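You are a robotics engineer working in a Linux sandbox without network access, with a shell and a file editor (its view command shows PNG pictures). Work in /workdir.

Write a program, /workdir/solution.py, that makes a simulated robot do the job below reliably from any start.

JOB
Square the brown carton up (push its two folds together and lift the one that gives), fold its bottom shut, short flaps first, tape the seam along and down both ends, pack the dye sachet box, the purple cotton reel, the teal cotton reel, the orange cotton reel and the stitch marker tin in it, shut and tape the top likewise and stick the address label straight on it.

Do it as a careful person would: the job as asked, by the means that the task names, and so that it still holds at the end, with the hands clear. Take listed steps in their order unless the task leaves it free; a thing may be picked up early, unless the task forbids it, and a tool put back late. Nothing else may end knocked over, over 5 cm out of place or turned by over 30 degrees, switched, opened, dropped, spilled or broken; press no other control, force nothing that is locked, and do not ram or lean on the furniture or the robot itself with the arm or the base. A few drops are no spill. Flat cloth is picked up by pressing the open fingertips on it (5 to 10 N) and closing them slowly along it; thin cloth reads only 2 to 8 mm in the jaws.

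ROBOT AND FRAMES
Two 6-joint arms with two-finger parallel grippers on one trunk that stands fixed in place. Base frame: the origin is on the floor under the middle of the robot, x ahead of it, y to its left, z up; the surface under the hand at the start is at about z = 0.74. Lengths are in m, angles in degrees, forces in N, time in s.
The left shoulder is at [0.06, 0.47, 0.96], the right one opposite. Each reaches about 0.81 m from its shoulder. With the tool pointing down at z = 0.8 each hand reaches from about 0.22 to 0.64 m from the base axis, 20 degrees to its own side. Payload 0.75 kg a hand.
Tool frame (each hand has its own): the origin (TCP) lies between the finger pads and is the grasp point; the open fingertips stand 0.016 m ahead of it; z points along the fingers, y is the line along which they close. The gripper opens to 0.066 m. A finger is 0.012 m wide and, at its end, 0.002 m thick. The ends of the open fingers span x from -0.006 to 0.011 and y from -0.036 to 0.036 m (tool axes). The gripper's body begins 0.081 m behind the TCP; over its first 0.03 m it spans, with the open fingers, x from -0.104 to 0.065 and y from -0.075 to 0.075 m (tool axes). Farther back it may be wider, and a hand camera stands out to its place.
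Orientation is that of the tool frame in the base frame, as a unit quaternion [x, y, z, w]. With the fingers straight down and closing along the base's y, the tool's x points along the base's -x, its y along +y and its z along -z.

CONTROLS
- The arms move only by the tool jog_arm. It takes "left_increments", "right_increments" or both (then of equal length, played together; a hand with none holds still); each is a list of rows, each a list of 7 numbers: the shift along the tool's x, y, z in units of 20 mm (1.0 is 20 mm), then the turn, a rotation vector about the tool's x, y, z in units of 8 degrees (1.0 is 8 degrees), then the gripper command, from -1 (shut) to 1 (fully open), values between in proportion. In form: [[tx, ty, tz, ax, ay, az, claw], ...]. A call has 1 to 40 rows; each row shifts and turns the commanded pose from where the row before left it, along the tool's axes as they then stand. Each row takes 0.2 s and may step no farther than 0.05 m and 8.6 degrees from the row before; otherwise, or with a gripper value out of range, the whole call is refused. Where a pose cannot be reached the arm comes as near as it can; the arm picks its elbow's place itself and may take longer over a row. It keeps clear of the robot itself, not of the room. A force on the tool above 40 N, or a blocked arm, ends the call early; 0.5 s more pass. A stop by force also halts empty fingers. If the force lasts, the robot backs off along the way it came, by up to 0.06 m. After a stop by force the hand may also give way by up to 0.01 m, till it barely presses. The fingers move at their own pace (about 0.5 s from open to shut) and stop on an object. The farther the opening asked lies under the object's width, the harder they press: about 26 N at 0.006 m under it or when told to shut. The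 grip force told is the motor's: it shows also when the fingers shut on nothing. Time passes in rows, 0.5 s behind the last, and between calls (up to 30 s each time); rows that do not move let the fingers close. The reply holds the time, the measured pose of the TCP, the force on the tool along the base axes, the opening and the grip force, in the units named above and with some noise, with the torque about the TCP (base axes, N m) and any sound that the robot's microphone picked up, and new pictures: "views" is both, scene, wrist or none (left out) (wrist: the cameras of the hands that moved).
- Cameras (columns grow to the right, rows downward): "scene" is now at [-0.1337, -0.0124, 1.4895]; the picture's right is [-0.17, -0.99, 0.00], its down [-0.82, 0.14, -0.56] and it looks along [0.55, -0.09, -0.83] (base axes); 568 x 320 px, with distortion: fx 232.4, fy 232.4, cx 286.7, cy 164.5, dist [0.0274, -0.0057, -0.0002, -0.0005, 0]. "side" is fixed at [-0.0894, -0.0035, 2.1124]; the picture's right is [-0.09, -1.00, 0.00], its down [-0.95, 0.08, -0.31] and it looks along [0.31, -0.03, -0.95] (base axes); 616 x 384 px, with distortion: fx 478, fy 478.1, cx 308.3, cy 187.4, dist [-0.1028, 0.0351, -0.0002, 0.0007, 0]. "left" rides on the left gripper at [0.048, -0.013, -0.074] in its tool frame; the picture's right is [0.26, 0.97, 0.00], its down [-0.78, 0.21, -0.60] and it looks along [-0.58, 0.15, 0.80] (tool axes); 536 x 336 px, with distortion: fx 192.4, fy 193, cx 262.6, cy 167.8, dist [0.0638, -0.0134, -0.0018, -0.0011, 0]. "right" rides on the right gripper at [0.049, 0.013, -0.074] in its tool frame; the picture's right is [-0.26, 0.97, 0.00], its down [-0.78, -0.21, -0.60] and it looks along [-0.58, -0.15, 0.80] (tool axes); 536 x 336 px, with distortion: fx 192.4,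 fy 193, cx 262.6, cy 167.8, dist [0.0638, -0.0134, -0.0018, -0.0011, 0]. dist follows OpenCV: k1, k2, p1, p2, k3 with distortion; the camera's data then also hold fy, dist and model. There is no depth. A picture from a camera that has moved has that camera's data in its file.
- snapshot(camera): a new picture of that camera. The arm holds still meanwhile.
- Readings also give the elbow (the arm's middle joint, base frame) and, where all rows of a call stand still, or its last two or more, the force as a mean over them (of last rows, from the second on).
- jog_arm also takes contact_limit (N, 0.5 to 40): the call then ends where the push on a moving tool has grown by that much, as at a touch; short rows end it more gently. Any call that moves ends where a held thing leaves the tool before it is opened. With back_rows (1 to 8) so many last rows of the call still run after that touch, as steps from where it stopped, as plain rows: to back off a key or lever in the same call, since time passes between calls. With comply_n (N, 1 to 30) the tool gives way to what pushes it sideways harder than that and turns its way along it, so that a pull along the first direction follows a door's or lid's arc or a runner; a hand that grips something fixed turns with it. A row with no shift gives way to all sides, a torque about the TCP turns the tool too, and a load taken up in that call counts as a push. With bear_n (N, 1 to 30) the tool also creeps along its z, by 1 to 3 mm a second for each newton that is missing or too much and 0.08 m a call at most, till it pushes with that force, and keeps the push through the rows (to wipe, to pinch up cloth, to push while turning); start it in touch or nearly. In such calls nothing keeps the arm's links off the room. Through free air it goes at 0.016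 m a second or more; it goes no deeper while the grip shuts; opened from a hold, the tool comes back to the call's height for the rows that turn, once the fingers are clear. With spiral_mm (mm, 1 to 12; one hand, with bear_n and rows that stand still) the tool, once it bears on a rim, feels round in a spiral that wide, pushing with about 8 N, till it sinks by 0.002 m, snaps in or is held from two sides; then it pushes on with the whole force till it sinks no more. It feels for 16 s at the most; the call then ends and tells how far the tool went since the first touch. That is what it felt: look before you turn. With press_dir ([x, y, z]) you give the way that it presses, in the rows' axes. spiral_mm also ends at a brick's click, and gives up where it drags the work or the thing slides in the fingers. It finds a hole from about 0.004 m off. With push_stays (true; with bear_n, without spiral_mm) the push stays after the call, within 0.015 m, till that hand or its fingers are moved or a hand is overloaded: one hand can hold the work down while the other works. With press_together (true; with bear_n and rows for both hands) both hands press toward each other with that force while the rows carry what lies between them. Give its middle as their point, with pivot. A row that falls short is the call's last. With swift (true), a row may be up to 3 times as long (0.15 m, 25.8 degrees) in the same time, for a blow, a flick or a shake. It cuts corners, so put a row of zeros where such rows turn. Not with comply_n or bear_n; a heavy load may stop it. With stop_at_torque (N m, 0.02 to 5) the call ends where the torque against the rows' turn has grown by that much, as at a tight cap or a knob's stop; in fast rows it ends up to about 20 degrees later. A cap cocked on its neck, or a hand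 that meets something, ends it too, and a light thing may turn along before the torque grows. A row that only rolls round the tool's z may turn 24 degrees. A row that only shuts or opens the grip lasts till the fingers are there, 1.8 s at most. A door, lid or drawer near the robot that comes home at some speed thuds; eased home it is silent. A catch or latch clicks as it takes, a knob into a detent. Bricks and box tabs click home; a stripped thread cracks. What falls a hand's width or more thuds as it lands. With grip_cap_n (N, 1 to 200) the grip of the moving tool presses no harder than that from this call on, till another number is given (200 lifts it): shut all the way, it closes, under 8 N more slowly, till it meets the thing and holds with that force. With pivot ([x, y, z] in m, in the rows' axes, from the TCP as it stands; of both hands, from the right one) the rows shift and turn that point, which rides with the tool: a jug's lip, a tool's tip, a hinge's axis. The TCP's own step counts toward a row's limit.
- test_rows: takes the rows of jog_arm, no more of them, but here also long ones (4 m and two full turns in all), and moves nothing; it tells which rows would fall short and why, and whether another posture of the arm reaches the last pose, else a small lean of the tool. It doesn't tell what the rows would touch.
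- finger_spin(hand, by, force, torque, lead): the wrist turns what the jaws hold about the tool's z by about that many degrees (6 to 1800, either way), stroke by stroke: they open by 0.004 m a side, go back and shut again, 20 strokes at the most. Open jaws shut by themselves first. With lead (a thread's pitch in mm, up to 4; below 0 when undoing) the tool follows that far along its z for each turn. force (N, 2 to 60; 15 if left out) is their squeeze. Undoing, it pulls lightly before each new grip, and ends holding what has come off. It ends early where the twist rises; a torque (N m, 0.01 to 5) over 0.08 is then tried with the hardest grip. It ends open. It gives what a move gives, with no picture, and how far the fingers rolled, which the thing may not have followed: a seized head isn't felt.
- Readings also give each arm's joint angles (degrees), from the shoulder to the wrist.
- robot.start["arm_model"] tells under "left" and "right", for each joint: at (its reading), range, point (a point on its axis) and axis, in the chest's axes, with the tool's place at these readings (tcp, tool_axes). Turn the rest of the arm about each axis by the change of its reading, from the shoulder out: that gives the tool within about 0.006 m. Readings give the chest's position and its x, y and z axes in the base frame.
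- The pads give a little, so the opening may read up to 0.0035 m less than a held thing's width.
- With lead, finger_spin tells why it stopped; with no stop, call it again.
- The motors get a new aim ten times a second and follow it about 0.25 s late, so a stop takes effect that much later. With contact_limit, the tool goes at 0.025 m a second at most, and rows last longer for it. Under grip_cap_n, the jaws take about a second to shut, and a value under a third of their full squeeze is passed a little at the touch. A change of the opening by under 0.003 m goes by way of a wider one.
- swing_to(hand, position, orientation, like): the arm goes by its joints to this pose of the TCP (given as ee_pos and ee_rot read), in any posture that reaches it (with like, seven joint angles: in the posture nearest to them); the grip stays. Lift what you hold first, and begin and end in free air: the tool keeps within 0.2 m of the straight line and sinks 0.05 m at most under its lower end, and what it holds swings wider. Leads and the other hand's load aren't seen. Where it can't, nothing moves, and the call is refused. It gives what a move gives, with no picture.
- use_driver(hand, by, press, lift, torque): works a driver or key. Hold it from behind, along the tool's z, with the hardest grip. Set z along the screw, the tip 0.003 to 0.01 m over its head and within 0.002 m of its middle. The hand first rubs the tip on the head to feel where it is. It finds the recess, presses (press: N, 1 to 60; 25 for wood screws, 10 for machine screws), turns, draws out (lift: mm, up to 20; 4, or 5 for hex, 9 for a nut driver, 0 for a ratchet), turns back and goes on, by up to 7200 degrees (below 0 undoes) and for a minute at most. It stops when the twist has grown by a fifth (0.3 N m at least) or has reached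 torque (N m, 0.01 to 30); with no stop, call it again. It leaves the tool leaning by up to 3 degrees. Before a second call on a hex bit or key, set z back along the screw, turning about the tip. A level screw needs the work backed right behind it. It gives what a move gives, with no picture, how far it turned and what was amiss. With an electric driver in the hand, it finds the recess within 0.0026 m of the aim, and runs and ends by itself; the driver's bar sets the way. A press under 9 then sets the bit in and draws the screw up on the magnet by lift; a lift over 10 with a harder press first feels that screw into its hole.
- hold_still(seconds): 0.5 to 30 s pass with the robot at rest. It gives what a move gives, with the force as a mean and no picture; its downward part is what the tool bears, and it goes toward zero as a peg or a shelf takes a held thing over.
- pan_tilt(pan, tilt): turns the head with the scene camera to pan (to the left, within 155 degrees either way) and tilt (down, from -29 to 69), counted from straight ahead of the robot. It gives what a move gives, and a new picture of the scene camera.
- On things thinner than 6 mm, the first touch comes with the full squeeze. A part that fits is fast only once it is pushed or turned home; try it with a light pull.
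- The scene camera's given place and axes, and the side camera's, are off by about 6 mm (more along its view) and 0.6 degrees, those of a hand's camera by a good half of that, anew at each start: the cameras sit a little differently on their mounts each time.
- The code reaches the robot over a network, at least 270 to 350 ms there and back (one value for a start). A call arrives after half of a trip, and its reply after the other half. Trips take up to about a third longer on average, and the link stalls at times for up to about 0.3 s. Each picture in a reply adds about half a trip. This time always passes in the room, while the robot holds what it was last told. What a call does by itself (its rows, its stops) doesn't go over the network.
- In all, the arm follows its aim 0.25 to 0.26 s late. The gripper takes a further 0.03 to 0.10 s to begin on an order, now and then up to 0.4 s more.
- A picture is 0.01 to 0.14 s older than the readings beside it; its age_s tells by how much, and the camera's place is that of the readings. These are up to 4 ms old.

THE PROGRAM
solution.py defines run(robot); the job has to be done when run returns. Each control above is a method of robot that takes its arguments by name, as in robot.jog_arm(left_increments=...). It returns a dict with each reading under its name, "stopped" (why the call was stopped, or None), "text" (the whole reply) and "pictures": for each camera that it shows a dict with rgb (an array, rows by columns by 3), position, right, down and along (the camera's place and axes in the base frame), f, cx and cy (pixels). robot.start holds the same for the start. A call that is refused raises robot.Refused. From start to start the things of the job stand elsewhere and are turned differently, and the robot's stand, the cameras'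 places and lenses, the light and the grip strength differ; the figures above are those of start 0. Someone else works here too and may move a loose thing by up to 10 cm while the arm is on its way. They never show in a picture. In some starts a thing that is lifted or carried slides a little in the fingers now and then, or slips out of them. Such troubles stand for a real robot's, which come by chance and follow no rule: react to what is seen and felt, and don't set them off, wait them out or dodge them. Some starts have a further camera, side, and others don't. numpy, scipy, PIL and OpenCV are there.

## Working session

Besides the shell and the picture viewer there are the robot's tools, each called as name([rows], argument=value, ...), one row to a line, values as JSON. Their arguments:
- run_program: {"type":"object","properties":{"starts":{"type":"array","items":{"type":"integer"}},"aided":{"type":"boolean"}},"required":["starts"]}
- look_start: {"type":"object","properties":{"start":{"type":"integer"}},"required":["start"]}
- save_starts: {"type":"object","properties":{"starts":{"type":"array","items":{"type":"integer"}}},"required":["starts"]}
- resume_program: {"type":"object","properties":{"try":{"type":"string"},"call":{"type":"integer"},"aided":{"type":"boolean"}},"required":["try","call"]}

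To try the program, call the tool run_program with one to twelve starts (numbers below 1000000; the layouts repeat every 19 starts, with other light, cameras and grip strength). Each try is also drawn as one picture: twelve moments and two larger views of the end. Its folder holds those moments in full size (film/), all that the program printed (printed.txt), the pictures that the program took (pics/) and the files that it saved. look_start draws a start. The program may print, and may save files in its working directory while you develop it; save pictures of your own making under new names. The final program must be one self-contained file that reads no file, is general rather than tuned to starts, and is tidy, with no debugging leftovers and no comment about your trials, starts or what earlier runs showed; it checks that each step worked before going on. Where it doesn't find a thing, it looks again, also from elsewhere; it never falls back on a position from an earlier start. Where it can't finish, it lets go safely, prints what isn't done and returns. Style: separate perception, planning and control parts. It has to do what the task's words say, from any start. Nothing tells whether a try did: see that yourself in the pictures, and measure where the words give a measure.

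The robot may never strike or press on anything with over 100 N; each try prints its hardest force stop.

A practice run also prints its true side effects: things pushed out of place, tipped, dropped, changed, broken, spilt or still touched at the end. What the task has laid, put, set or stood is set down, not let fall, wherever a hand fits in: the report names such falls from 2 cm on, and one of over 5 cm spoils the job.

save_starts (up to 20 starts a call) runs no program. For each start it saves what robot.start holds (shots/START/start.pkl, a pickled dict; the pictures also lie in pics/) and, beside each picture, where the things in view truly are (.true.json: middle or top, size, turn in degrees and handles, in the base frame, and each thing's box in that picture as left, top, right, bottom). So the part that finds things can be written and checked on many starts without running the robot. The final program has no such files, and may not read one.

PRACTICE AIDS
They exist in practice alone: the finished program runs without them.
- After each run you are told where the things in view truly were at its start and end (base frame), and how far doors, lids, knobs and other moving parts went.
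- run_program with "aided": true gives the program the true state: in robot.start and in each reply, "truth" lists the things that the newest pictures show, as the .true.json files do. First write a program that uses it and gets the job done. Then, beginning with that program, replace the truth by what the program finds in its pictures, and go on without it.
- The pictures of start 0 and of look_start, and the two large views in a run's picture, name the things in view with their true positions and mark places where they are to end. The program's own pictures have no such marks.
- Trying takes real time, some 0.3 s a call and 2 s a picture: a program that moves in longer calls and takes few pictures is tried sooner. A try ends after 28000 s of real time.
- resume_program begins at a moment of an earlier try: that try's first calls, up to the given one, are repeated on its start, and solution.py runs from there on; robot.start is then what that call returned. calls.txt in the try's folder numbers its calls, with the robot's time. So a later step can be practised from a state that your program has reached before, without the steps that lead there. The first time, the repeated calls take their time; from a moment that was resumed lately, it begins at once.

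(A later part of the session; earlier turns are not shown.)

```bash
cd /workdir && cat dev/src/5_job.py | tail -c +29001
```

```text
pose)
        arms.move(STEADY, left=side_hold(rim)[::-1])
        self.put_back("right")
        self.observe_carton()

    def is_taped(self):
        rim = self.carton.rim
        ends = {side: apply(rim, (-OUTWARD[side] * HALF_LENGTH, 0, -0.02)) for side in SIDES}
        eyes = {side: apply(rim, grid((0.23, 0.2, 0.17), (-0.09, -0.13), (0.09, 0.14)) * (-OUTWARD[side], -OUTWARD[side], 1)) for side in SIDES}
        shares = taped_shares(self.look_at(ends, eyes), rim)
        say("   tape", shares.round(2))  #DEV
        return shares.min() > 0.85

    # ---- The label

    def make_way_for_label(self):
        """Slides the carton to where the label can be taken and laid on it; returns how far askew the fingers take it."""
        for _ in range(3):
            place = self.carton.place()
            askew, spot = choose_labelling(place, self.places, self.table)
            say("   askew", askew, origin(spot)[:2].round(2), spot is place)  #DEV
            if spot is place:
                break
            self.drag(self.carton.rim, spot @ inverse(place), FULL_OPENING)
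        return askew

    def take_label(self):
        arms = self.arms
        if "address label" in self.places:
            self.label_askew = self.make_way_for_label()
            middle = origin(self.places["address label"]) + (LABEL_HEIGHT - TABLE) * Z
            eyes = [middle + (-0.08, 0.02, up) for up in (0.17, 0.22)]
            self.travel(right=HOME["right"])
            self.travel(left=lookout("left", middle, eyes, self.obstacles(), arms.goal("left").pose))
            self.sight("address label", self.look("left"))
            frame = shift(z=LABEL_HEIGHT - TABLE) @ self.places["address label"]
            self.approach({"left": label_goals(frame, self.label_askew, LABEL_APPROACH)})
            arms.move(GENTLE, left=label_goals(frame, self.label_askew, LABEL_PINCH + LABEL_PEEL))
            arms.hands["left"].load = LABEL_LOAD
            self.places["label feeder"] = self.places.pop("address label")
            self.used.append("address label")

    def lay_label(self):
        """The left hand lays the label down, and slides its glued finger out while the right one holds the label."""
        arms, frame = self.arms, self.carton.rim @ LABEL_ON_RIM
        self.take_label()
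        if arms.hands["left"].load is None:
            return
        self.approach({"right": smoothing_goals("right", frame, SMOOTH_READY)})
        self.approach({"left": label_goals(frame, self.label_askew, LABEL_ARRIVE)})
        error = locate_label([self.look("right"), self.look("scene")], held_label(frame, LABEL_ARRIVE[-1]), 5)
        if error is None:
            arms.hands["left"].load = None
            self.used.remove("address label")
            del self.places["label feeder"]
            raise Failure("the label is not in the fingers")
        aim = frame @ inverse(error) if abs(heading(error)) > 3.5 or length(origin(error)) > 0.008 else frame
        arms.move(GENTLE, left=label_goals(aim, self.label_askew, LABEL_LAY))
        self.hold_label("right")
        arms.hands["left"].load = None
        arms.move(GENTLE, left=label_goals(aim, self.label_askew, LABEL_LEAVE))

    def hold_label(self, side):
        goals = partial(smoothing_goals, side, self.carton.rim @ LABEL_ON_RIM)
        self.arms.move(CAREFUL, **{side: goals(SMOOTH_DOWN)})
        self.arms.touch(**{side: goals(SMOOTH_TOUCH)})
        self.arms.move(GENTLE, **{side: goals(SMOOTH_HOLD)})

    def smooth_label(self):
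        """Each hand rubs its half of the label outwards while the other one holds the carton."""
        arms, frame = self.arms, self.carton.rim @ LABEL_ON_RIM
        for side in ("right", "left"):
            if not arms.goal(side).push.any():
                self.approach({side: smoothing_goals(side, frame, SMOOTH_DOWN[:1])})
                self.hold_label(side)
        for side in SIDES:
            arms.move(GENTLE, **{side: smoothing_goals(side, frame, SMOOTH_RUB + SMOOTH_HOLD * (side == "left"))})
        arms.move(STEADY, **{side: smoothing_goals(side, frame, SMOOTH_DOWN[::-1]) for side in SIDES})
        self.observe_carton()
        error = locate_label([self.look(camera) for camera in (*SIDES, "scene")], self.carton.rim @ LABEL_ON_RIM, 0.5)
        if error is None or abs(heading(error)) > 6:
            print("The label does not lie straight on the carton.")


def run(robot):
    job = Job(robot)
    steps = job.steps()
    for index, (_, step) in enumerate(steps):
        try:
            job.persist(step)
        except Failure as failure:
            print(f"Stopped: {failure}. Not done: {', '.join(what for what, _ in steps[index:])}.")
            with suppress(Failure):
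                job.let_go()
            return
    print("The carton is packed, taped and labelled.")
```

```bash
cd /workdir && cat dev/src/1_geometry.py
```

```text
"""Erect a flat carton, tape its bottom, pack it, tape its top and label it.

Lengths are in metres, angles in degrees and forces in newtons. A pose is a 4 x 4 matrix,
in the base frame unless its name says otherwise. The file has five parts: geometry,
perception, planning, control, and the steps of the job.
"""
import itertools
from contextlib import suppress
from dataclasses import dataclass, field, replace
from functools import cache, cached_property, partial

import cv2
import numpy as np
from scipy.optimize import least_squares
from scipy.spatial.transform import Rotation


class Failure(Exception):
    """Something did not work out; the message says what."""


class Unreachable(Failure):
    """An arm cannot take a pose."""


# ======================================================================================
# Geometry
# ======================================================================================

X, Y, Z = np.eye(3)


def sin(degrees):
    return np.sin(np.radians(degrees))


def cos(degrees):
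    return np.cos(np.radians(degrees))


def wrap(degrees, period=360):
    return (degrees + period / 2) % period - period / 2


def length(vector):
    return np.linalg.norm(vector, axis=-1)


def unit(vector):
    return np.asarray(vector, float) / length(vector)


def shift(x=0.0, y=0.0, z=0.0):
    pose = np.eye(4)
    pose[:3, 3] = x, y, z
    return pose


def spin(vector):
    """The turn by a rotation vector."""
    pose = np.eye(4)
    pose[:3, :3] = cv2.Rodrigues(np.radians(np.asarray(vector, float)))[0]
    return pose


def turn(axis, degrees):
    return spin(unit(axis) * degrees)


def twist(pose):
    """The rotation vector of a pose."""
    return np.degrees(Rotation.from_matrix(pose[:3, :3]).as_rotvec())


def inverse(pose):
    result = np.eye(4)
    result[:3, :3] = pose[:3, :3].T
    result[:3, 3] = -pose[:3, :3].T @ pose[:3, 3]
    return result


def apply(pose, points):
    return np.asarray(points, float) @ pose[:3, :3].T + pose[:3, 3]


def origin(pose):
    return pose[:3, 3]


def heading(pose):
    """The direction of a pose's x axis, seen from above."""
    return np.degrees(np.arctan2(pose[1, 0], pose[0, 0]))


def placed(x, y, z, yaw=0.0):
    return shift(x, y, z) @ turn(Z, yaw)


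def aimed(point, z_axis, x_towards):
    """The pose at a point with the given z axis, its x axis as near to x_towards as may be."""
    z_axis = unit(z_axis)
    x_axis = unit(x_towards - z_axis * (z_axis @ x_towards))
    pose = shift(*point)
    pose[:3, :3] = np.column_stack([x_axis, np.cross(z_axis, x_axis), z_axis])
    return pose


def blend(first, second, share):
    pose = first @ spin(share * twist(inverse(first) @ second))
    pose[:3, 3] = origin(first) + share * (origin(second) - origin(first))
    return pose


def apart(first, second):
    """Distance and angle between two poses."""
    return length(origin(second) - origin(first)), length(twist(inverse(first) @ second))


def grid(*axes):
    return np.array(list(itertools.product(*axes)), float)


# ---- The robot -----------------------------------------------------------------------

SIDES = ("left", "right")
OUTWARD = {"left": 1.0, "right": -1.0}
SHOULDER = {side: np.array([0.06, 0.47 * OUTWARD[side], 0.96]) for side in SIDES}
UPPER_ARM, FOREARM, WRIST_TO_TCP = np.hypot(0.3, 0.06), 0.3, 0.2
LONGEST_SPAN = 0.596
ELBOW_KINK = np.degrees(np.arctan2(0.06, 0.3))
JOINT_RANGE = np.array([[-170, -100, 28, -170, 8, -171], [170, 66, 174, 170, 122, 171]], float)
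FLANGE_TO_TOOL = aimed((WRIST_TO_TCP, 0, 0), X, -Z)
FULL_OPENING = 0.066
FINGERTIP = 0.016
FINGER_WIDTH = 0.012
CAMERA_PLACE = {side: np.array([0.0485, -0.013 * OUTWARD[side], -0.074]) for side in SIDES}
CAMERA_AXIS = {side: unit([-0.58, 0.15 * OUTWARD[side], 0.8]) for side in SIDES}


def chain(side, joints):
    """The TCP's pose, the six joint axes and a point on each of them."""
    sense = -OUTWARD[side]
    base = shift(*SHOULDER[side]) @ spin(Z * sense * joints[0])
    elbow = origin(base @ spin(Y * (joints[1] + ELBOW_KINK)) @ shift(z=UPPER_ARM))
    forearm = base @ spin(Y * (joints[1] + joints[2] - 90))
    forearm[:3, 3] = wrist = elbow + FOREARM * forearm[:3, 0]
    rolled = forearm @ spin(X * sense * joints[3])
    bent = rolled @ spin(Y * joints[4])
    axes = [sense * Z, base[:3, 1], base[:3, 1], sense * forearm[:3, 0], rolled[:3, 1], sense * bent[:3, 0]]
    points = [SHOULDER[side], SHOULDER[side], elbow, wrist, wrist, wrist]
    return bent @ spin(X * sense * joints[5]) @ FLANGE_TO_TOOL, np.array(axes), np.array(points)


def tool_pose(side, joints):
    return chain(side, joints)[0]


def joints_for(side, pose):
    """The joint angles for a TCP pose, elbow up and wrist bent down, regardless of their range."""
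    sense = -OUTWARD[side]
    wrist = origin(pose) - WRIST_TO_TCP * pose[:3, 2] - SHOULDER[side]
    span = min(length(wrist), UPPER_ARM + FOREARM - 1e-6)
    at_shoulder = np.arccos(np.clip((UPPER_ARM**2 + span**2 - FOREARM**2) / (2 * UPPER_ARM * span), -1, 1))
    at_elbow = np.arccos((UPPER_ARM**2 + FOREARM**2 - span**2) / (2 * UPPER_ARM * FOREARM))
    bearing = np.degrees(np.arctan2(wrist[1], wrist[0]))
    lift = np.degrees(np.arctan2(length(wrist[:2]), wrist[2]) - at_shoulder) - ELBOW_KINK
    elbow = 180 - np.degrees(at_elbow) + ELBOW_KINK
    rest = (spin(Z * bearing) @ spin(Y * (lift + elbow - 90))).T[:3, :3] @ pose[:3, :3] @ FLANGE_TO_TOOL[:3, :3].T
    roll, bend, last = np.degrees([np.arctan2(rest[1, 0], -rest[2, 0]), np.arccos(np.clip(rest[0, 0], -1, 1)),
                                   np.arctan2(rest[0, 1], rest[0, 2])])
    return np.array([sense * bearing, lift, elbow, sense * roll, bend, sense * last])


def within_reach(side, pose):
    """A pose, drawn a little towards the shoulder if it would stretch the arm out."""
    wrist = origin(pose) - WRIST_TO_TCP * pose[:3, 2] - SHOULDER[side]
    return shift(*-np.clip(length(wrist) - LONGEST_SPAN, 0, 0.03) * unit(wrist)) @ pose


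def joint_margin(joints):
    """Degrees left to the nearest end of a joint's range; negative beyond it."""
    return min(np.min(joints - JOINT_RANGE[0]), np.min(JOINT_RANGE[1] - joints))


@cache
def hand_points(opening=FULL_OPENING):
    """Points on the outside of a gripper, in its tool frame."""
    fingers = [grid((0.0025 - wide, 0.0025 + wide), (-opening / 2 - thick, opening / 2 + thick), (z,))
               for z, wide, thick in ((FINGERTIP, 0.006, 0.003), (0.0, 0.01, 0.008), (-0.017, 0.016, 0.016),
                                      (-0.033, 0.022, 0.024), (-0.05, 0.028, 0.029), (-0.062, 0.025, 0.029))]
    body = [grid((-0.018, 0.022), (-0.075, -0.04, 0.04, 0.075), (-0.076, -0.1)), grid((-0.03, 0.03), (-0.035, 0.035), (-0.081, -0.14, -0.2))]
    cameras = [grid((-0.104, -0.065), (-0.022, 0.022), (-0.091, -0.135)), grid((0.055, 0.065), (-0.02, 0.02), (-0.072, -0.09))]
    return np.vstack(fingers + body + cameras)


def arm_points(side, joints, held):
    """Points on the outside of the forearm, and the given points of the tool frame."""
    pose, _, points = chain(side, joints)
    forearm = points[3] + np.linspace(0, 1, 5)[:, None] * (points[2] - points[3])
    return np.vstack([apply(pose, held), *(forearm + 0.035 * way for way in (X, -X, Y, -Y, -Z))])


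def fingertips(point, pointing, x_towards):
    """The TCP pose that has the middle between the fingertips at a point."""
    return aimed(point, pointing, x_towards) @ shift(z=-FINGERTIP)


# ---- The things of the job -----------------------------------------------------------

TABLE = 0.74

CARD = 0.003
HALF_LENGTH, HALF_WIDTH = 0.113, 0.078
WALL, FLAP = 0.101, 0.076
FLAT_SKEW, FLAT_HEIGHT = 2.0, 0.0112

REEL, TIN = (0.049, 0.049, 0.042), (0.049, 0.049, 0.026)
ITEMS = {"dye sachet box": (0.075, 0.04, 0.03), "purple cotton reel": REEL, "teal cotton reel": REEL,
         "orange cotton reel": REEL, "stitch marker tin": TIN}

LABEL_HEIGHT, LABEL_LENGTH, LABEL_WIDTH = 0.815, 0.114, 0.076

# The tape gun's frame: x along the handle towards the roller, z along the roll's axle.
GUN_SIZE = (0.31, 0.125, 0.058)
GUN_HUB, GUN_HANDLE, GUN_ROLLER = np.array([[0.04, 0.007, 0], [-0.093, -0.017, 0], [0.139, -0.048, 0]])
ROLL_RADIUS, ROLLER_RADIUS = 0.055, 0.015
# A gun that has fallen may lie upside down, or stand on its roll and its handle's end.
UPSIDE_DOWN = shift(z=GUN_SIZE[2]) @ turn(X, 180)
ON_EDGE = shift(0, -GUN_SIZE[2] / 2, 0.049) @ turn(Y, -20.7) @ turn(X, -90)


def outside(beyond):
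    """The distance from a shape, given how far a point lies beyond each pair of its sides."""
    return length(np.maximum(beyond, 0)) + np.minimum(beyond.max(axis=-1), 0)


@dataclass(frozen=True)
class Box:
    """A block, by the pose of its middle and its half sizes."""
    pose: np.ndarray
    half: np.ndarray

    def corners(self):
        return apply(self.pose, grid((-1, 1), (-1, 1), (-1, 1)) * self.half)

    def distance(self, points):
        """How far points are from the block; negative inside it."""
        return outside(np.abs(apply(inverse(self.pose), points)) - self.half)

    def hit(self, eye, points):
        """Which of the rays from eye through the points meet the block."""
        local = inverse(self.pose)
        start = apply(local, eye)
        rays = apply(local, points) - start + 1e-12
        near, far = (-self.half - start) / rays, (self.half - start) / rays
        return np.minimum(near, far).max(axis=-1) < np.maximum(near, far).min(axis=-1)


class Drum(Box):
    """The upright cylinder that fills a block."""

    def corners(self):
        return apply(self.pose, [(cos(angle), sin(angle), end) for angle in range(0, 360, 30) for end in (-1, 1)] * self.half)

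    def distance(self, points):
        local = apply(inverse(self.pose), points)
        return outside(np.stack([length(local[..., :2]), np.abs(local[..., 2])], axis=-1) - self.half[1:])


def block(pose, size):
    """A block of the given size that stands on a pose."""
    return Box(pose @ shift(z=size[2] / 2), np.array(size) / 2)


BASE_PLATE = block(shift(0, 0, 0.755), (0.362, 1.4, 0.075))
PEDESTALS = [Drum(shift(*SHOULDER[side][:2], 0.86), np.array([0.115, 0.115, 0.055])) for side in SIDES]


def hand_bulk(pose):
    return [Box(pose @ shift(z=-0.09), np.array([0.03, 0.075, 0.106])), Box(pose @ shift(-0.02, 0, -0.11), np.array([0.085, 0.025, 0.036]))]


def bulk(name, place):
    """The room that a thing takes at its place on the table."""
    if name == "leaflet":
        return [block(place @ turn(Y, 20) @ shift(0.1), (0.2, 0.42, 0.285))]
    if name == "label feeder":
        return [block(place @ shift(0.026), (0.118, 0.12, LABEL_HEIGHT - TABLE))]
    if name == "address label":
        return bulk("label feeder", place) + [block(place @ shift(z=LABEL_HEIGHT - TABLE - 0.01), (LABEL_LENGTH, LABEL_WIDTH, 0.01))]
    box = block(place, ITEMS.get(name, GUN_SIZE))
    return [Drum(box.pose, box.half) if box.half[0] == box.half[1] else box]


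def bulks(places, *without):
    return [box for name, place in places.items() if name not in without for box in bulk(name, place)]


def gun_blocks(gun):
    """The tape gun's roll and handle, which have warm colours."""
    roll = [Box(gun @ shift(*GUN_HUB) @ turn(Z, angle), np.array([ROLL_RADIUS, 0.0147, 0.024])) for angle in range(0, 180, 30)]
    return roll + [Box(gun @ shift(*GUN_HANDLE), np.array([0.062, 0.0115, 0.016]))]


@dataclass(frozen=True)
class Carton:
    """The carton as a tube of four walls with a flap at both ends of each.

    Its frame has x along the long walls and z through the tube. Skew is the angle between
    a long and a short wall. The flaps of the upper (+z) and lower end are listed for the
    walls at -y, +x, +y, -x, by how far they are folded in.
    """
    pose: np.ndarray
    skew: float = 90.0
    upper: tuple = (0.0, 0.0, 0.0, 0.0)
    lower: tuple = (0.0, 0.0, 0.0, 0.0)

    @property
    def rim(self):
        """The frame in the middle of the upper end, level with the outside of its shut flaps."""
        return self.pose @ shift(z=WALL / 2 + CARD / 2)

    @property
    def lying(self):
        return abs(self.pose[2, 2]) < 0.5

    def with_flaps(self, long=None, short=None):
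        """The carton with both long or both short flaps of its upper end at another angle."""
        angles = zip(self.upper, (long, short) * 2)
        return replace(self, upper=tuple(old if new is None else new for old, new in angles))

    def folds(self):
        """The four folds between the walls, at mid-height and on the inside, in the carton's frame."""
        long, short = (HALF_LENGTH - CARD) * X, (HALF_WIDTH - CARD) * (cos(self.skew) * X + sin(self.skew) * Y)
        return np.array([-long - short, long - short, long + short, -long + short])

    def panels(self):
        folds, boxes = self.folds(), []
        for index, (start, end) in enumerate(zip(folds, np.roll(folds, -1, axis=0))):
            span = length(end - start)
            wall = self.pose @ aimed((start + end) / 2, Z, end - start) @ shift(y=-CARD / 2)
            boxes.append(Box(wall, np.array([span, CARD, WALL]) / 2))
            hinge = WALL / 2 - CARD * (index % 2)
            for way, angle in ((1, self.upper[index]), (-1, self.lower[index])):
                flap = wall @ shift(z=way * hinge) @ turn(X, -way * angle) @ shift(z=way * FLAP / 2)
                boxes.append(Box(flap, np.array([span - 2 * CARD, CARD, FLAP]) / 2))
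        return boxes

    def corners(self):
        return np.vstack([panel.corners() for panel in self.panels()])

    def bulk(self):
        corners = apply(inverse(self.pose), self.corners())
        low, high = corners.min(axis=0), corners.max(axis=0)
        return Box(self.pose @ shift(*(low + high) / 2), (high - low) / 2)

    def sides(self):
        """The walls and the upper flaps, thickened outwards: what is in the way of a hand that reaches in."""
        return [Box(panel.pose @ shift(y=-0.02), panel.half + 0.02 * Y) for index, panel in enumerate(self.panels()) if index % 3 < 2]

    def resting(self):
        """Raised or lowered so that it touches the table."""
        return replace(self, pose=shift(z=TABLE - self.corners()[:, 2].min()) @ self.pose)

    def place(self):
        """For the standing tube, the level frame on the table under its middle."""
        return placed(*origin(self.pose)[:2], TABLE, heading(self.pose))

    def bed(self):
        """For the lying tube, the level frame on the table under the middle of its lowest wall."""
        return placed(*apply(self.pose, self.folds()[:2].mean(axis=0))[:2], TABLE, heading(self.pose))


SHUT = (90.0,) * 4


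def lying_carton(bed, skew=FLAT_SKEW):
    across = HALF_WIDTH - CARD
    return Carton(bed @ shift(across * cos(skew), 0, CARD + across * sin(skew)) @ turn(X, 90), skew)


def standing_carton(place, lower=(0.0,) * 4):
    return Carton(place, lower=lower).resting()
```

```bash
cd /workdir && head -c 29000 dev/src/2_perception.py
```

```text
# ======================================================================================
# Perception
# ======================================================================================

TABLE_COLOUR = np.array([0.8, 0.92, 1.0])
WORKTOP = grid(np.arange(0.24, 0.5, 0.01), np.arange(-0.5, 0.3, 0.01), (TABLE,))


def ramp(value, low, high):
    """0 at low and 1 at high, linear between them."""
    return np.clip((value - low) / (high - low), 0, 1).astype(np.float32)


class Shot:
    """One picture with its camera. Until calibrated, the camera is where the robot says."""

    def __init__(self, name, picture, joints=None):
        self.name, self.joints, self.rgb = name, joints, picture["rgb"]
        self.pose = aimed(picture["position"], picture["along"], np.array(picture["right"]))
        self.mount = self.pose if joints is None else inverse(tool_pose(name, joints)) @ self.pose
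        self.focal = np.array([picture["f"], picture.get("fy", picture["f"])])
        self.centre = np.array([picture["cx"], picture["cy"]])
        self.distortion = picture.get("dist", (0.0,) * 5)
        self.gains = np.ones(3)

    @property
    def eye(self):
        return origin(self.pose)

    def locate(self, offsets, mount_error):
        """Moves the camera to where the arm's joint offsets and the error of its mount put it."""
        carrier = np.eye(4) if self.joints is None else tool_pose(self.name, self.joints + offsets)
        self.pose = carrier @ self.mount @ shift(*mount_error[:3]) @ spin(mount_error[3:])

    def project(self, points):
        local = (points - self.eye) @ self.pose[:3, :3]
        x, y = np.moveaxis(local[..., :2] / np.maximum(local[..., 2:], 1e-3), -1, 0)
        k1, k2, p1, p2, k3 = self.distortion
        r2 = np.minimum(x * x + y * y, 3.5)
        radial = 1 + r2 * (k1 + r2 * (k2 + r2 * k3))
        bent = [x * radial + 2 * p1 * x * y + p2 * (r2 + 2 * x * x), y * radial + p1 * (r2 + 2 * y * y) + 2 * p2 * x * y]
        return np.stack(bent, axis=-1) * self.focal + self.centre

    def shows(self, points):
        pixels = self.project(points)
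        inside = np.all((pixels >= 1) & (pixels <= np.array(self.rgb.shape[1::-1]) - 2), axis=-1)
        return inside & ((points - self.eye) @ self.pose[:3, 2] > 0.02)

    def read(self, channel, pixels):
        """A channel's values at the given pixels, of any array shape."""
        table = np.float32(pixels).reshape(-1, pixels.shape[-2], 2)
        values = cv2.remap(channel, table, None, cv2.INTER_LINEAR, borderMode=cv2.BORDER_REPLICATE)
        return values.reshape(pixels.shape[:-1] + channel.shape[2:])

    def at(self, channel, points):
        """A channel's values at points in space; 0 where they are out of the picture."""
        return self.read(channel, self.project(points)) * self.shows(points)

    @cached_property
    def untoned(self):
        """The picture, smoothed, with the camera's flattening of bright colours undone."""
        linear = (np.float32(self.rgb) / 255)**2.2
        return cv2.GaussianBlur((linear / (1 - 0.65 * linear))**(1 / 2.2), (0, 0), 0.7)

    def worktop(self):
        """The colours seen where the table's top is."""
        points = WORKTOP[self.shows(WORKTOP)]
        return self.read(self.untoned, self.project(points)) if len(points) else np.zeros((0, 3))

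    def table_colour(self):
        """The colour that the bare table has in this picture; None if too little of it shows."""
        colours = self.worktop()
        total = colours.sum(axis=1)
        pale = (total > 0.7 * np.percentile([0, *total], 80)) & (colours[:, 0] - colours[:, 2] < 0.07 * total)
        return np.median(colours[pale], axis=0) if pale.sum() > 20 else None

    @cached_property
    def colour(self):
        """The picture, balanced and exposed so that the table has its true colour."""
        colours = self.worktop() * self.gains / TABLE_COLOUR
        exposures = colours.mean(axis=1)
        table = (np.ptp(colours, axis=1) < 0.12 * exposures) & (exposures > 0.5)
        exposure = np.median(exposures[table]) if table.sum() > 60 else 1.0
        return np.float32(self.untoned * self.gains / exposure)

    @cached_property
    def light(self):
        return self.colour.mean(axis=2)

    @cached_property
    def warmth(self):
        """About 0.2 on card, 0 on white and grey, and -0.07 on the table."""
        return (self.colour[..., 0] - self.colour[..., 2]) / (3 * self.light + 0.15)

    @cached_property
    def card(self):
        """1 on card and other warm colours, -1 on light or cold ones, 0 on the dark arms, which may hide card."""
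        light = ramp(self.warmth, 0.1, 0.05) * ramp(self.light, 0.45, 0.6)
        cold = ramp(self.warmth, -0.02, -0.05) * ramp(self.light, 0.2, 0.3)
        return ramp(self.warmth, 0.075, 0.13) * ramp(self.light, 0.1, 0.2) - np.maximum(light, cold)

    @cached_property
    def hues(self):
        """For each colour that the things have, how much a pixel is of it, from 0 to 1."""
        red, green, blue = np.moveaxis(self.colour / (3 * self.light[..., None] + 0.15), -1, 0)
        lit = ramp(self.light, 0.35, 0.5)
        hues = {"purple": ramp(np.minimum(red, blue) - green, 0.03, 0.1),
                "teal": ramp(np.minimum(green, blue) - red, 0.1, 0.19) * ramp(self.light, 0.15, 0.25),
                "orange": ramp(red - blue, 0.25, 0.33) * ramp(green - blue, 0.06, 0.12),
                "red": ramp(red - green, 0.15, 0.27) * ramp(np.abs(green - blue), 0.1, 0.06),
                "bright": ramp(self.light, 0.5, 1.0)}
        plain = 1 - np.maximum.reduce([hues[name] for name in ("purple", "teal", "orange", "red")])
        paleness = ramp(self.warmth, -0.055, -0.02)
        hues["white"] = paleness * ramp(self.warmth, 0.15, 0.11) * plain * ramp(self.light, 0.5, 0.75)
        hues["table"] = (1 - paleness) * plain * lit
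        return hues


# ---- Finding a shape in views from above ---------------------------------------------

class Chart:
    """A square grid of cells on a level plane, onto which pictures and shapes are drawn."""

    def __init__(self, centre, half, cell):
        self.centre, self.cell, self.middle = np.array(centre, float), cell, int(round(half / cell))
        steps = np.arange(-self.middle, self.middle + 1) * cell
        self.points = self.centre + np.stack([*np.meshgrid(steps, steps), np.zeros((len(steps),) * 2)], axis=-1)

    def shadow(self, boxes, eye):
        """The cells that blocks cover as seen from eye."""
        mask = np.zeros(self.points.shape[:2], np.uint8)
        for box in boxes:
            rays = box.corners() - eye
            spots = eye + rays * ((self.centre[2] - eye[2]) / np.minimum(rays[:, 2], -0.02))[:, None]
            cells = ((spots - self.centre)[:, :2] / self.cell + self.middle) * 16
            cv2.fillConvexPoly(mask, cv2.convexHull(np.int32(np.round(cells))), 1, shift=4)
        return np.float32(mask)


def correlate(values, template):
    return cv2.filter2D(values, -1, template, borderType=cv2.BORDER_CONSTANT)


@dataclass(frozen=True)
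class Patch:
    """A level part of a pattern, and how much each hue seen there speaks for the thing.

    It is the band from inner to outer round a rectangle, which may be as small as a point.
    """
    height: float
    hues: dict
    outer: float
    inner: float = -1.0
    half: tuple = (0.0, 0.0)
    centre: tuple = (0.0, 0.0)

    def stencil(self, chart, yaw):
        distance = outside(np.abs(apply(turn(Z, -yaw), chart.points)[..., :2] - self.centre) - self.half)
        cover = ramp(np.minimum(self.outer - distance, distance - self.inner), -chart.cell / 2, chart.cell / 2)
        return cover / cover.sum()

    def size(self):
        return length(self.centre) + length(self.half) + self.outer


def reel_pattern(hue):
    top, radius = TABLE + REEL[2], REEL[0] / 2
    return [Patch(top, {hue: 0.5, "white": -0.2, "table": -0.5}, radius, 0.016), Patch(top, {hue: -0.3, "white": 0.2}, 0.015),
            Patch(TABLE + REEL[2] / 2, {hue: 0.3, "table": -0.3}, radius),
            Patch(TABLE + REEL[2] / 2, {hue: -0.3, "table": 0.2}, radius + 0.025, radius + 0.01)]


def dye_box_pattern():
    long, short, height = ITEMS["dye sachet box"]
    half = (long / 2, short / 2)
    inside, around = {"white": 0.3, "purple": 0.3, "table": -0.3}, {"white": -0.2, "purple": -0.2, "table": 0.2}
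    return [Patch(TABLE + height, {"purple": 0.5}, 0, half=half)] + [
        patch for level in (TABLE, TABLE + height) for patch in (Patch(level, inside, 0, half=half), Patch(level, around, 0.012, 0, half))]


def tin_pattern():
    """A white lid; the side is bare metal, which mirrors what is near."""
    top, radius = TABLE + TIN[2], TIN[0] / 2
    coloured = dict.fromkeys(("purple", "teal", "orange", "red"), -0.6)
    return [Patch(top, {"white": 0.7, "table": -0.6, **coloured}, radius), Patch(top, {"white": -0.6, "table": 0.2}, radius + 0.012, radius),
            Patch(TABLE, {"white": 0.1, "table": -0.1}, radius)]


LABEL_HALF = (LABEL_LENGTH / 2, LABEL_WIDTH / 2)
PATTERNS = {
    "purple cotton reel": reel_pattern("purple"),
    "teal cotton reel": reel_pattern("teal"),
    "orange cotton reel": reel_pattern("orange"),
    "dye sachet box": dye_box_pattern(),
    "stitch marker tin": tin_pattern(),
    "address label": [Patch(LABEL_HEIGHT, {"white": 0.4, "table": -0.4}, 0, half=LABEL_HALF),
                      Patch(LABEL_HEIGHT, {"bright": 0.6}, 0, -0.007, LABEL_HALF),
                      Patch(LABEL_HEIGHT, {"bright": -0.6, "white": -0.1}, 0.01, 0, LABEL_HALF)],
    "tape gun": [Patch(TABLE + 0.055, {"red": 0.4, "orange": -0.3, "table": -0.3}, 0.038, centre=GUN_HUB[:2]),
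                 Patch(TABLE + 0.055, {"orange": 0.3, "red": -0.3, "table": -0.3}, ROLL_RADIUS, 0.039, centre=GUN_HUB[:2]),
                 Patch(TABLE + 0.03, {"red": 0.4, "table": -0.4}, 0, half=(0.06, 0.0115), centre=GUN_HANDLE[:2]),
                 Patch(TABLE + 0.03, {"red": -0.3}, 0.02, 0, (0.06, 0.0115), GUN_HANDLE[:2])],
    "leaflet": [Patch(TABLE, {"white": 0.6, "table": -0.6}, 0, half=(0.01, 0.21), centre=(0.01, 0)),
                Patch(TABLE, {"white": -0.6, "table": 0.4}, 0, half=(0.01, 0.21), centre=(-0.01, 0)),
                Patch(TABLE, {"white": -0.2}, 0, half=(0.01, 0.02), centre=(0.01, 0.235)),
                Patch(TABLE, {"white": -0.2}, 0, half=(0.01, 0.02), centre=(0.01, -0.235))],
}
FALLEN_GUN = [
    (UPSIDE_DOWN, [Patch(TABLE + 0.052, {"red": 0.2, "orange": -0.2, "table": -0.2}, 0, half=(0.02, 0.008), centre=(0.04, -0.031)),
                   Patch(TABLE + 0.052, {"orange": 0.2, "red": -0.2, "table": -0.2}, 0, half=(0.02, 0.006), centre=(0.04, -0.052)),
                   Patch(TABLE + 0.055, {"red": -0.6, "orange": -0.6}, 0, half=(0.05, 0.025), centre=(0.025, 0.01)),
                   Patch(TABLE + 0.03, {"red": 0.6, "table": -0.4}, 0, half=(0.06, 0.0115), centre=(-0.093, 0.017)),
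                   Patch(TABLE + 0.03, {"red": -0.4}, 0.02, 0, (0.06, 0.0115), (-0.093, 0.017))]),
    (ON_EDGE, [Patch(TABLE + 0.1, {"orange": 0.6, "red": -0.6, "table": -0.4}, 0, half=(0.035, 0.022), centre=(0.03, 0)),
               Patch(TABLE + 0.1, {"orange": -0.3}, 0, half=(0.035, 0.008), centre=(0.03, -0.038)),
               Patch(TABLE + 0.04, {"red": 0.6, "table": -0.4}, 0, half=(0.05, 0.014), centre=(-0.1, 0)),
               Patch(TABLE + 0.04, {"red": -0.4}, 0.02, 0.002, (0.05, 0.016), (-0.1, 0))]),
]
TURNS = {"dye sachet box": range(-90, 90, 10), "address label": range(-42, 43, 6), "tape gun": range(-180, 180, 6),
         "leaflet": range(-30, 31, 3)}


def match(shots, pattern, centre, radius, yaws, cell, others, level):
    """The pose, level above the table, where a pattern fits the pictures best, and its best score in any one of them.

    What the pictures show of the other things does not count.
    """
    size = max(patch.size() for patch in pattern)
    charts = {patch.height: Chart((*centre[:2], patch.height + level), radius + size, cell) for patch in pattern}
    chart, stencil = Chart((*centre[:2], TABLE + level), radius + size, cell), Chart((0, 0, 0), size + cell, cell)
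    allowed = length(chart.points - chart.centre) <= radius
    for box in others:
        allowed &= box.distance(chart.points + 0.014 * Z) > 0.012
    distances = [length(chart.points - shot.eye) for shot in shots]
    sharpness = [np.maximum(ramp((shot.eye[2] - TABLE) / far, 0.5, 0.65), ramp(far, 0.28, 0.22)) for shot, far in zip(shots, distances)]
    worth = {height: [sharp * (1 - plane.shadow(others, shot.eye)) for shot, sharp in zip(shots, sharpness)]
             for height, plane in charts.items()}
    views = [[shot.at(sum(weight * shot.hues[hue] for hue, weight in patch.hues.items()), charts[patch.height].points) * share
              for shot, share in zip(shots, worth[patch.height])] for patch in pattern]
    best = (-np.inf, (0, 0), 0)
    for yaw in yaws:
        score = sum(correlate(np.float32(sum(seen)), patch.stencil(stencil, yaw)) for patch, seen in zip(pattern, views))
        index = np.unravel_index(np.argmax(np.where(allowed, score, -np.inf)), allowed.shape)
        best = max(best, (score[index], index, yaw), key=lambda entry: entry[0])
    _, index, yaw = best
    singly = sum(np.array([correlate(np.float32(view), patch.stencil(stencil, yaw))[index] for view in seen])
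                 for patch, seen in zip(pattern, views))
    return placed(*chart.points[index], yaw), singly.max() * allowed[index]


def best_match(shots, name, pattern, centre, radius, others, level=0.0):
    """The place within radius of centre that looks most like a pattern of the named thing, and its score."""
    yaws = TURNS.get(name, (0,))
    pose, _ = match(shots, pattern, centre, radius, yaws, 0.004, others, level)
    yaws = heading(pose) + np.linspace(-0.75, 0.75, 7) * (yaws[1] - yaws[0]) if name in TURNS else yaws
    return match(shots, pattern, origin(pose), 0.008, yaws, 0.003 if name == "leaflet" else 0.001, others, level)


def find(shots, name, centre, radius, others=(), least=0.35, fallen=False):
    """Where the named thing is within radius of centre, among the blocks of other things; None if it does not show.

    A fallen tape gun may rest in any of its ways.
    """
    place = None
    find.score, find.scores = 0, []  #DEV
    for rest, pattern in [(np.eye(4), PATTERNS[name])] + FALLEN_GUN * fallen:
        pose, score = best_match(shots, name, pattern, centre, radius, others)
        find.score = max(find.score, score); find.scores.append(round(float(score), 2))  #DEV
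        if score > least:
            place, least = pose @ rest, score
    return place


def find_inside(shots, name, carton, packed):
    """Where the named thing is in the open carton, on its floor or on the packed blocks; None if it does not show."""
    tops = [box.corners()[:, 2].max() for box in packed]
    found = []
    for top in {TABLE + 2 * CARD, *np.round(tops, 3)}:
        higher = [box for box, other in zip(packed, tops) if other > top + 0.005]
        pose, score = best_match(shots, name, PATTERNS[name], origin(carton.pose), 0.1, higher, top - TABLE)
        distinct = score > (0.15 if "reel" in name else 0.55)
        borne = top < TABLE + 0.01 or distinct and any(box.distance(origin(pose)) < 0.01 for box in packed)
        say("      level", round(top - TABLE, 3), round(score, 2), borne)  #DEV
        if borne and np.all(np.abs(apply(inverse(carton.pose), origin(pose))[:2]) < (HALF_LENGTH - 0.015, HALF_WIDTH - 0.012)):
            found.append((score, pose))
    score, pose = max(found, key=lambda entry: entry[0], default=(0, None))
    find.score = score  #DEV
    return pose if score > 0.15 else None


def table_top(shot):
    """The part of the table that is seen to be there, as a flat block."""
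    chart = Chart((0.4, -0.1, TABLE), 0.8, 0.005)
    bare = (shot.at(shot.hues["table"] * (shot.light > 0.58), chart.points) > 0.4) & (np.abs(chart.points[..., 0] - 0.4) < 0.2)
    _, parts, sizes, _ = cv2.connectedComponentsWithStats(cv2.morphologyEx(np.uint8(bare), cv2.MORPH_OPEN, np.ones((3, 3))))
    points = chart.points[(parts > 0) & (sizes[parts, cv2.CC_STAT_AREA] > 400)]
    (near, right), (_, left) = np.percentile(points[:, :2], (1, 99), axis=0)
    return block(shift((near + 0.8) / 2, (left + right) / 2, TABLE), (0.8 - near, left - right, 0.0))


def search_blocks(shots, channels, boxes, centre, radius, turns, cell):
    """The motion, by up to radius and one of the turns about centre, that lays blocks best on the shots' channels, and its score."""
    chart, stencil = Chart(centre, 60 * cell + radius, cell), Chart(centre, 60 * cell, cell)
    views = [shot.at(channel, chart.points) for shot, channel in zip(shots, channels)]
    within = length(chart.points - centre) <= radius
    best = (np.eye(4), -np.inf)
    for angle in turns:
        turned = [replace(box, pose=placed(*centre, angle) @ shift(*-centre) @ box.pose) for box in boxes]
        score = 0
        for shot, view in zip(shots, views):
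            inside = stencil.shadow(turned, shot.eye)
            border = cv2.dilate(inside, np.ones((9, 9))) - inside
            score = score + correlate(view, (inside - border) / max(inside.sum(), 1))
        index = np.unravel_index(np.argmax(np.where(within, score, -np.inf)), within.shape)
        if score[index] > best[1]:
            best = (placed(*chart.points[index], angle) @ shift(*-centre), score[index])
    return best


def search_carton(shots, carton, radius, turns):
    """The carton shifted by up to radius and turned by one of the turns to where most card shows."""
    motion, _ = search_blocks(shots, [shot.card for shot in shots], carton.panels(), origin(carton.pose), radius, turns, 0.005)
    return replace(carton, pose=motion @ carton.pose)


def toppled(shot, name, place):
    """The place of a reel that lies on its side, with x along or across its axis; None for a thing that stands."""
    hue = shot.hues.get(name.split()[0])
    if hue is None or shot.at(hue, apply(place, grid((-0.008, 0, 0.008), (-0.008, 0, 0.008), (REEL[2],)))).mean() < 0.6:
        return None
    lying = Drum(place @ shift(z=REEL[0] / 2) @ turn(Y, 90), np.array(REEL) / 2)
    motion, _ = search_blocks([shot], [2 * np.maximum(hue, shot.hues["white"]) - 1], [lying], origin(lying.pose), 0.012, range(0, 180, 6), 0.001)
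    return motion @ place


# ---- Fitting a model of blocks to the outline of the card ----------------------------

def edge_points(boxes, spacing=0.008):
    """Points along the long edges of blocks: the block's index, the point in its frame, the edge's axis."""
    index, local, axis = [], [], []
    for number, box in enumerate(boxes):
        for along in np.flatnonzero(box.half > spacing):
            shares = [(-1, 1)] * 3
            shares[along] = np.linspace(-0.9, 0.9, int(2 * box.half[along] / spacing))
            points = grid(*shares) * box.half
            index += [number] * len(points)
            axis += [along] * len(points)
            local.append(points)
    return np.array(index), np.vstack(local), np.array(axis)


def place_points(boxes, index, local):
    poses = np.array([box.pose for box in boxes])[index]
    return np.einsum("nij,nj->ni", poses[:, :3, :3], local) + poses[:, :3, 3]


@dataclass
class Outline:
    """Points of a model's outline in a picture, and where along its normals the card was seen to end."""
    index: np.ndarray
    local: np.ndarray
    normal: np.ndarray
    seen: np.ndarray

    def misfit(self, shot, boxes):
        """In pixels."""
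        return np.sum((shot.project(place_points(boxes, self.index, self.local)) - self.seen) * self.normal, axis=1)


def trace_outline(shot, boxes, reach, sign):
    """Looks for the end of the card within reach pixels of the model's outline; with sign -1 the card is outside of it."""
    index, local, axis = edge_points(boxes)
    points = place_points(boxes, index, local)
    poses = np.array([box.pose for box in boxes])[index]
    outward = np.cross(points - shot.eye, poses[np.arange(len(axis)), :3, axis])
    outward *= (np.sign(np.sum(outward * (points - poses[:, :3, 3]), axis=1)) / (length(outward) + 1e-9))[:, None]
    pixel = length(points - shot.eye)[:, None] / shot.focal[0]
    keep = shot.shows(points)
    for probe, box in itertools.product((points + 0.0002 * outward, points + 4 * pixel * outward), boxes):
        keep &= ~box.hit(shot.eye, probe)
    if not keep.any():
        return Outline(index[keep], local[keep], np.zeros((0, 2)), np.zeros((0, 2)))
    start = shot.project(points[keep])
    tangent = shot.project(points[keep] + 1e-3 * poses[np.arange(len(axis)), :3, axis][keep]) - start
    normal = tangent[:, ::-1] * (-1, 1) / (length(tangent)[:, None] + 1e-9)
    normal *= np.sign(np.sum((shot.project((points + 1e-3 * outward)[keep]) - start) * normal, axis=1))[:, None]
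    steps = np.arange(-reach - 3, reach + 4)
    lines = start[:, None] + steps[:, None] * normal[:, None]
    warmth, card = sign * shot.read(shot.warmth, lines), sign * shot.read(shot.card, lines)
    slope = warmth[:, 2:-4] - warmth[:, 4:-2]
    merit = slope * (card[:, :-6] > 0.5) * (card[:, 6:] < -0.5) * (1 - 0.5 * np.abs(steps[3:-3]) / reach)
    row, best = np.arange(len(start)), np.clip(merit.argmax(axis=1), 1, 2 * reach - 1)
    before, peak, after = (slope[row, best + step] for step in (-1, 0, 1))
    fine = np.clip(0.5 * (before - after) / np.minimum(before - 2 * peak + after, -1e-6), -0.5, 0.5)
    found = merit[row, best] > 0.02
    seen = start + (best - reach + fine)[:, None] * normal
    return Outline(index[keep][found], local[keep][found], normal[found], seen[found])


def fit_outline(shots, build, spread, reaches, sign=1, noise=3.0):
    """The parameters that bring a model's outline onto the card's in all pictures.

    build(parameters) returns the model's blocks and may move the cameras. The parameters
    start at 0 and are expected to be within spread. Returns them, and for each picture
    the misfits of its outline points.
    """
    x = np.zeros(len(spread))
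    for reach in reaches:
        boxes = build(x * spread)
        outlines = [trace_outline(shot, boxes, reach, sign) for shot in shots]

        def misfits(values):
            model = build(values * spread)
            return [outline.misfit(shot, model) for shot, outline in zip(shots, outlines)]

        first = np.concatenate(misfits(x))
        slopes = np.column_stack([np.concatenate(misfits(x + 0.01 * axis)) - first for axis in np.eye(len(x))]) / 0.01
        step = np.zeros(len(x))
        for scale in np.geomspace(reach, max(0.7, reach / 6), 6):
            weighted = slopes.T / (noise**2 * (1 + ((first + slopes @ step) / scale)**2))
            step = -np.linalg.solve(weighted @ slopes + np.eye(len(x)), weighted @ first + x)
        x += step
    return x * spread, misfits(x)


def covers(shots, carton):
    """Whether the carton's model covers the card in the pictures, and little else.

    The top of the upright carton does not count, since other things may show there.
    """
    chart = Chart(origin(carton.pose), 0.3, 0.003)
    ignored = [BASE_PLATE] + [block(carton.rim, (0.2, 0.145, 0))] * (carton.lower == SHUT)
    inside, around = [], []
    for shot in shots:
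        shadow = chart.shadow(carton.panels(), shot.eye)
        card = shot.at(shot.card, chart.points) * (1 - chart.shadow(ignored, shot.eye))
        inside.append(card[cv2.erode(shadow, np.ones((3, 3))) > 0])
        around.append(card[cv2.dilate(shadow, np.ones((9, 9))) > cv2.dilate(shadow, np.ones((5, 5)))])
    inside, around = (np.mean(card > 0.5) / (np.mean(np.abs(card) > 0.5) + 1e-9) for card in map(np.concatenate, (inside, around)))
    covers.last = f"in {inside:.3f} around {around:.2f}"  #DEV
    return inside > 0.94 and around < 0.35


def confirmed(shots, carton, misfits):
    """Whether the carton's model covers the card, and the card ends at the model's outline."""
    close = np.abs(np.concatenate(misfits)) < 2
    covers(shots, carton), say("      confirm", covers.last, close.sum(), "%.2f" % (close.sum() / max(1, len(close))))  #DEV
    return covers(shots, carton) and close.sum() > max(60, 0.75 * len(close))


def nudged(carton, x, y, yaw):
    """The carton shifted on the table and turned about its middle."""
    centre = origin(carton.pose)
    return replace(carton, pose=placed(*centre + (x, y, 0), yaw) @ shift(*-centre) @ carton.pose)


def with_flaps_seen(shots, carton):
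    """The carton with a long flap at another angle, where it covers clearly more of the card in the pictures."""
    chart = Chart(origin(carton.pose), 0.3, 0.003)
    cards = [shot.at(shot.card, chart.points) for shot in shots]

    def covered(model):
        return sum(np.sum(card * chart.shadow(model.panels(), shot.eye)) for card, shot in zip(cards, shots))

    for index in () if carton.lying else (0, 2):
        best = max((replace(carton, upper=(*carton.upper[:index], angle, *carton.upper[index + 1:])) for angle in range(-60, 91, 6)), key=covered)
        if covered(best) > covered(carton) + 1500:
            say("      flap seen", index, best.upper[index], round(covered(best) - covered(carton)))  #DEV
            carton = best
    return carton


def fit_carton(shots, start):
    """The carton with its place, skew and flaps fitted to the pictures, and the misfits."""
    def varied(values):
        moved = nudged(start, *values[:3])
        return replace(moved, skew=start.skew + values[3], upper=tuple(np.round(start.upper + values[4:], 2))).resting()

    flaps = [1e-3 if start.lying or start.upper == SHUT else 3 if abs(angle) < 10 else 10 for angle in start.upper]
    values, misfits = fit_outline(shots, lambda values: varied(values).panels(), np.array([0.015, 0.015, 5, 6] + flaps), (16, 10, 6, 3))
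    return varied(values), misfits


def locate_carton(shots, guesses):
    """The carton as the pictures show it, starting from the first of the guesses that leads there; else None."""
    for (radius, turns), guess in itertools.product(((0.02, range(-8, 9, 4)), (0.16, range(-40, 41, 5))), guesses):
        carton, misfits = fit_carton(shots, search_carton(shots, guess, radius, turns))
        seen = with_flaps_seen(shots, carton)
        if seen is not carton:
            carton, misfits = fit_carton(shots, seen)
        if confirmed(shots, carton, misfits):
            return carton
    return None


def taped_shares(shots, rim):
    """How much of the tape's lane is warmer than the card beside it: down the -x end, along the seam and down the +x end."""
    across, down = np.linspace(-0.012, 0.012, 5), np.linspace(-0.015, -0.04, 6)
    lanes = [(grid((-HALF_LENGTH,), across, down), -X), (grid(np.linspace(-0.1, 0.1, 21), across, (0,)), Z),
             (grid((HALF_LENGTH,), across, down), X)]
    shares = []
    for points, normal in lanes:
        taped = np.zeros(len(points), bool)
        for shot in shots:
            if unit(apply(inverse(rim), shot.eye) - points.mean(axis=0)) @ normal > 0.15:
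                lane, *beside = (shot.at(shot.warmth, apply(rim, points + aside * Y)) for aside in (0, -0.048, 0.048))
                taped |= lane > np.maximum(np.median(beside, axis=1).max(), 0.17) + 0.04
                say("      lane", shot.name, normal, np.percentile(lane, (5, 50, 95)).round(2), np.median(beside, axis=1).round(2))  #DEV
        shares.append(taped.mean())
    return np.array(shares)


def locate_gun(shots, tcp, grip):
    """How the hand at tcp holds the gun, as the TCP's pose in the gun's frame; None if it does not show."""
    def varied(values):
        return shift(*origin(grip) + values[:3]) @ spin(values[3:]) @ shift(*-origin(grip)) @ grip

    spread = np.array([0.004, 0.002, 0.004, 0.7, 5, 0.7])
    values, misfits = fit_outline(shots, lambda values: gun_blocks(tcp @ inverse(varied(values))), spread, (20, 12, 6, 3))
    close = np.abs(np.concatenate(misfits)) < 2
    say("      gun fit", values, [len(m) for m in misfits], close.mean())  #DEV
    return varied(values) if close.sum() > max(15, 0.6 * len(close)) else None


def locate_label(shots, frame, tilting):
    """The label's pose in a frame near which it is expected, in front of card; None if it does not show."""
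    def build(values):
        return [Box(frame @ placed(*values[:4]) @ spin([*values[4:], 0]), np.array([*LABEL_HALF, 1e-4]))]

    spread = np.array([0.008, 0.008, tilting / 2000, 8, tilting / 2, tilting])
    values, misfits = fit_outline(shots, build, spread, (24, 12, 6, 3), sign=-1)
    close = np.abs(np.concatenate(misfits)) < 2
    say("      label fit", values, [len(m) for m in misfits], close.sum())  #DEV
    return placed(*values[:2], 0, values[3]) if close.sum() > max(10, 0.6 * len(close)) else None


# ---- Calibration ---------------------------------------------------------------------

@dataclass
class Calibration:
    """How the arms' joints and the cameras differ from what the robot tells, and the cameras' 
```

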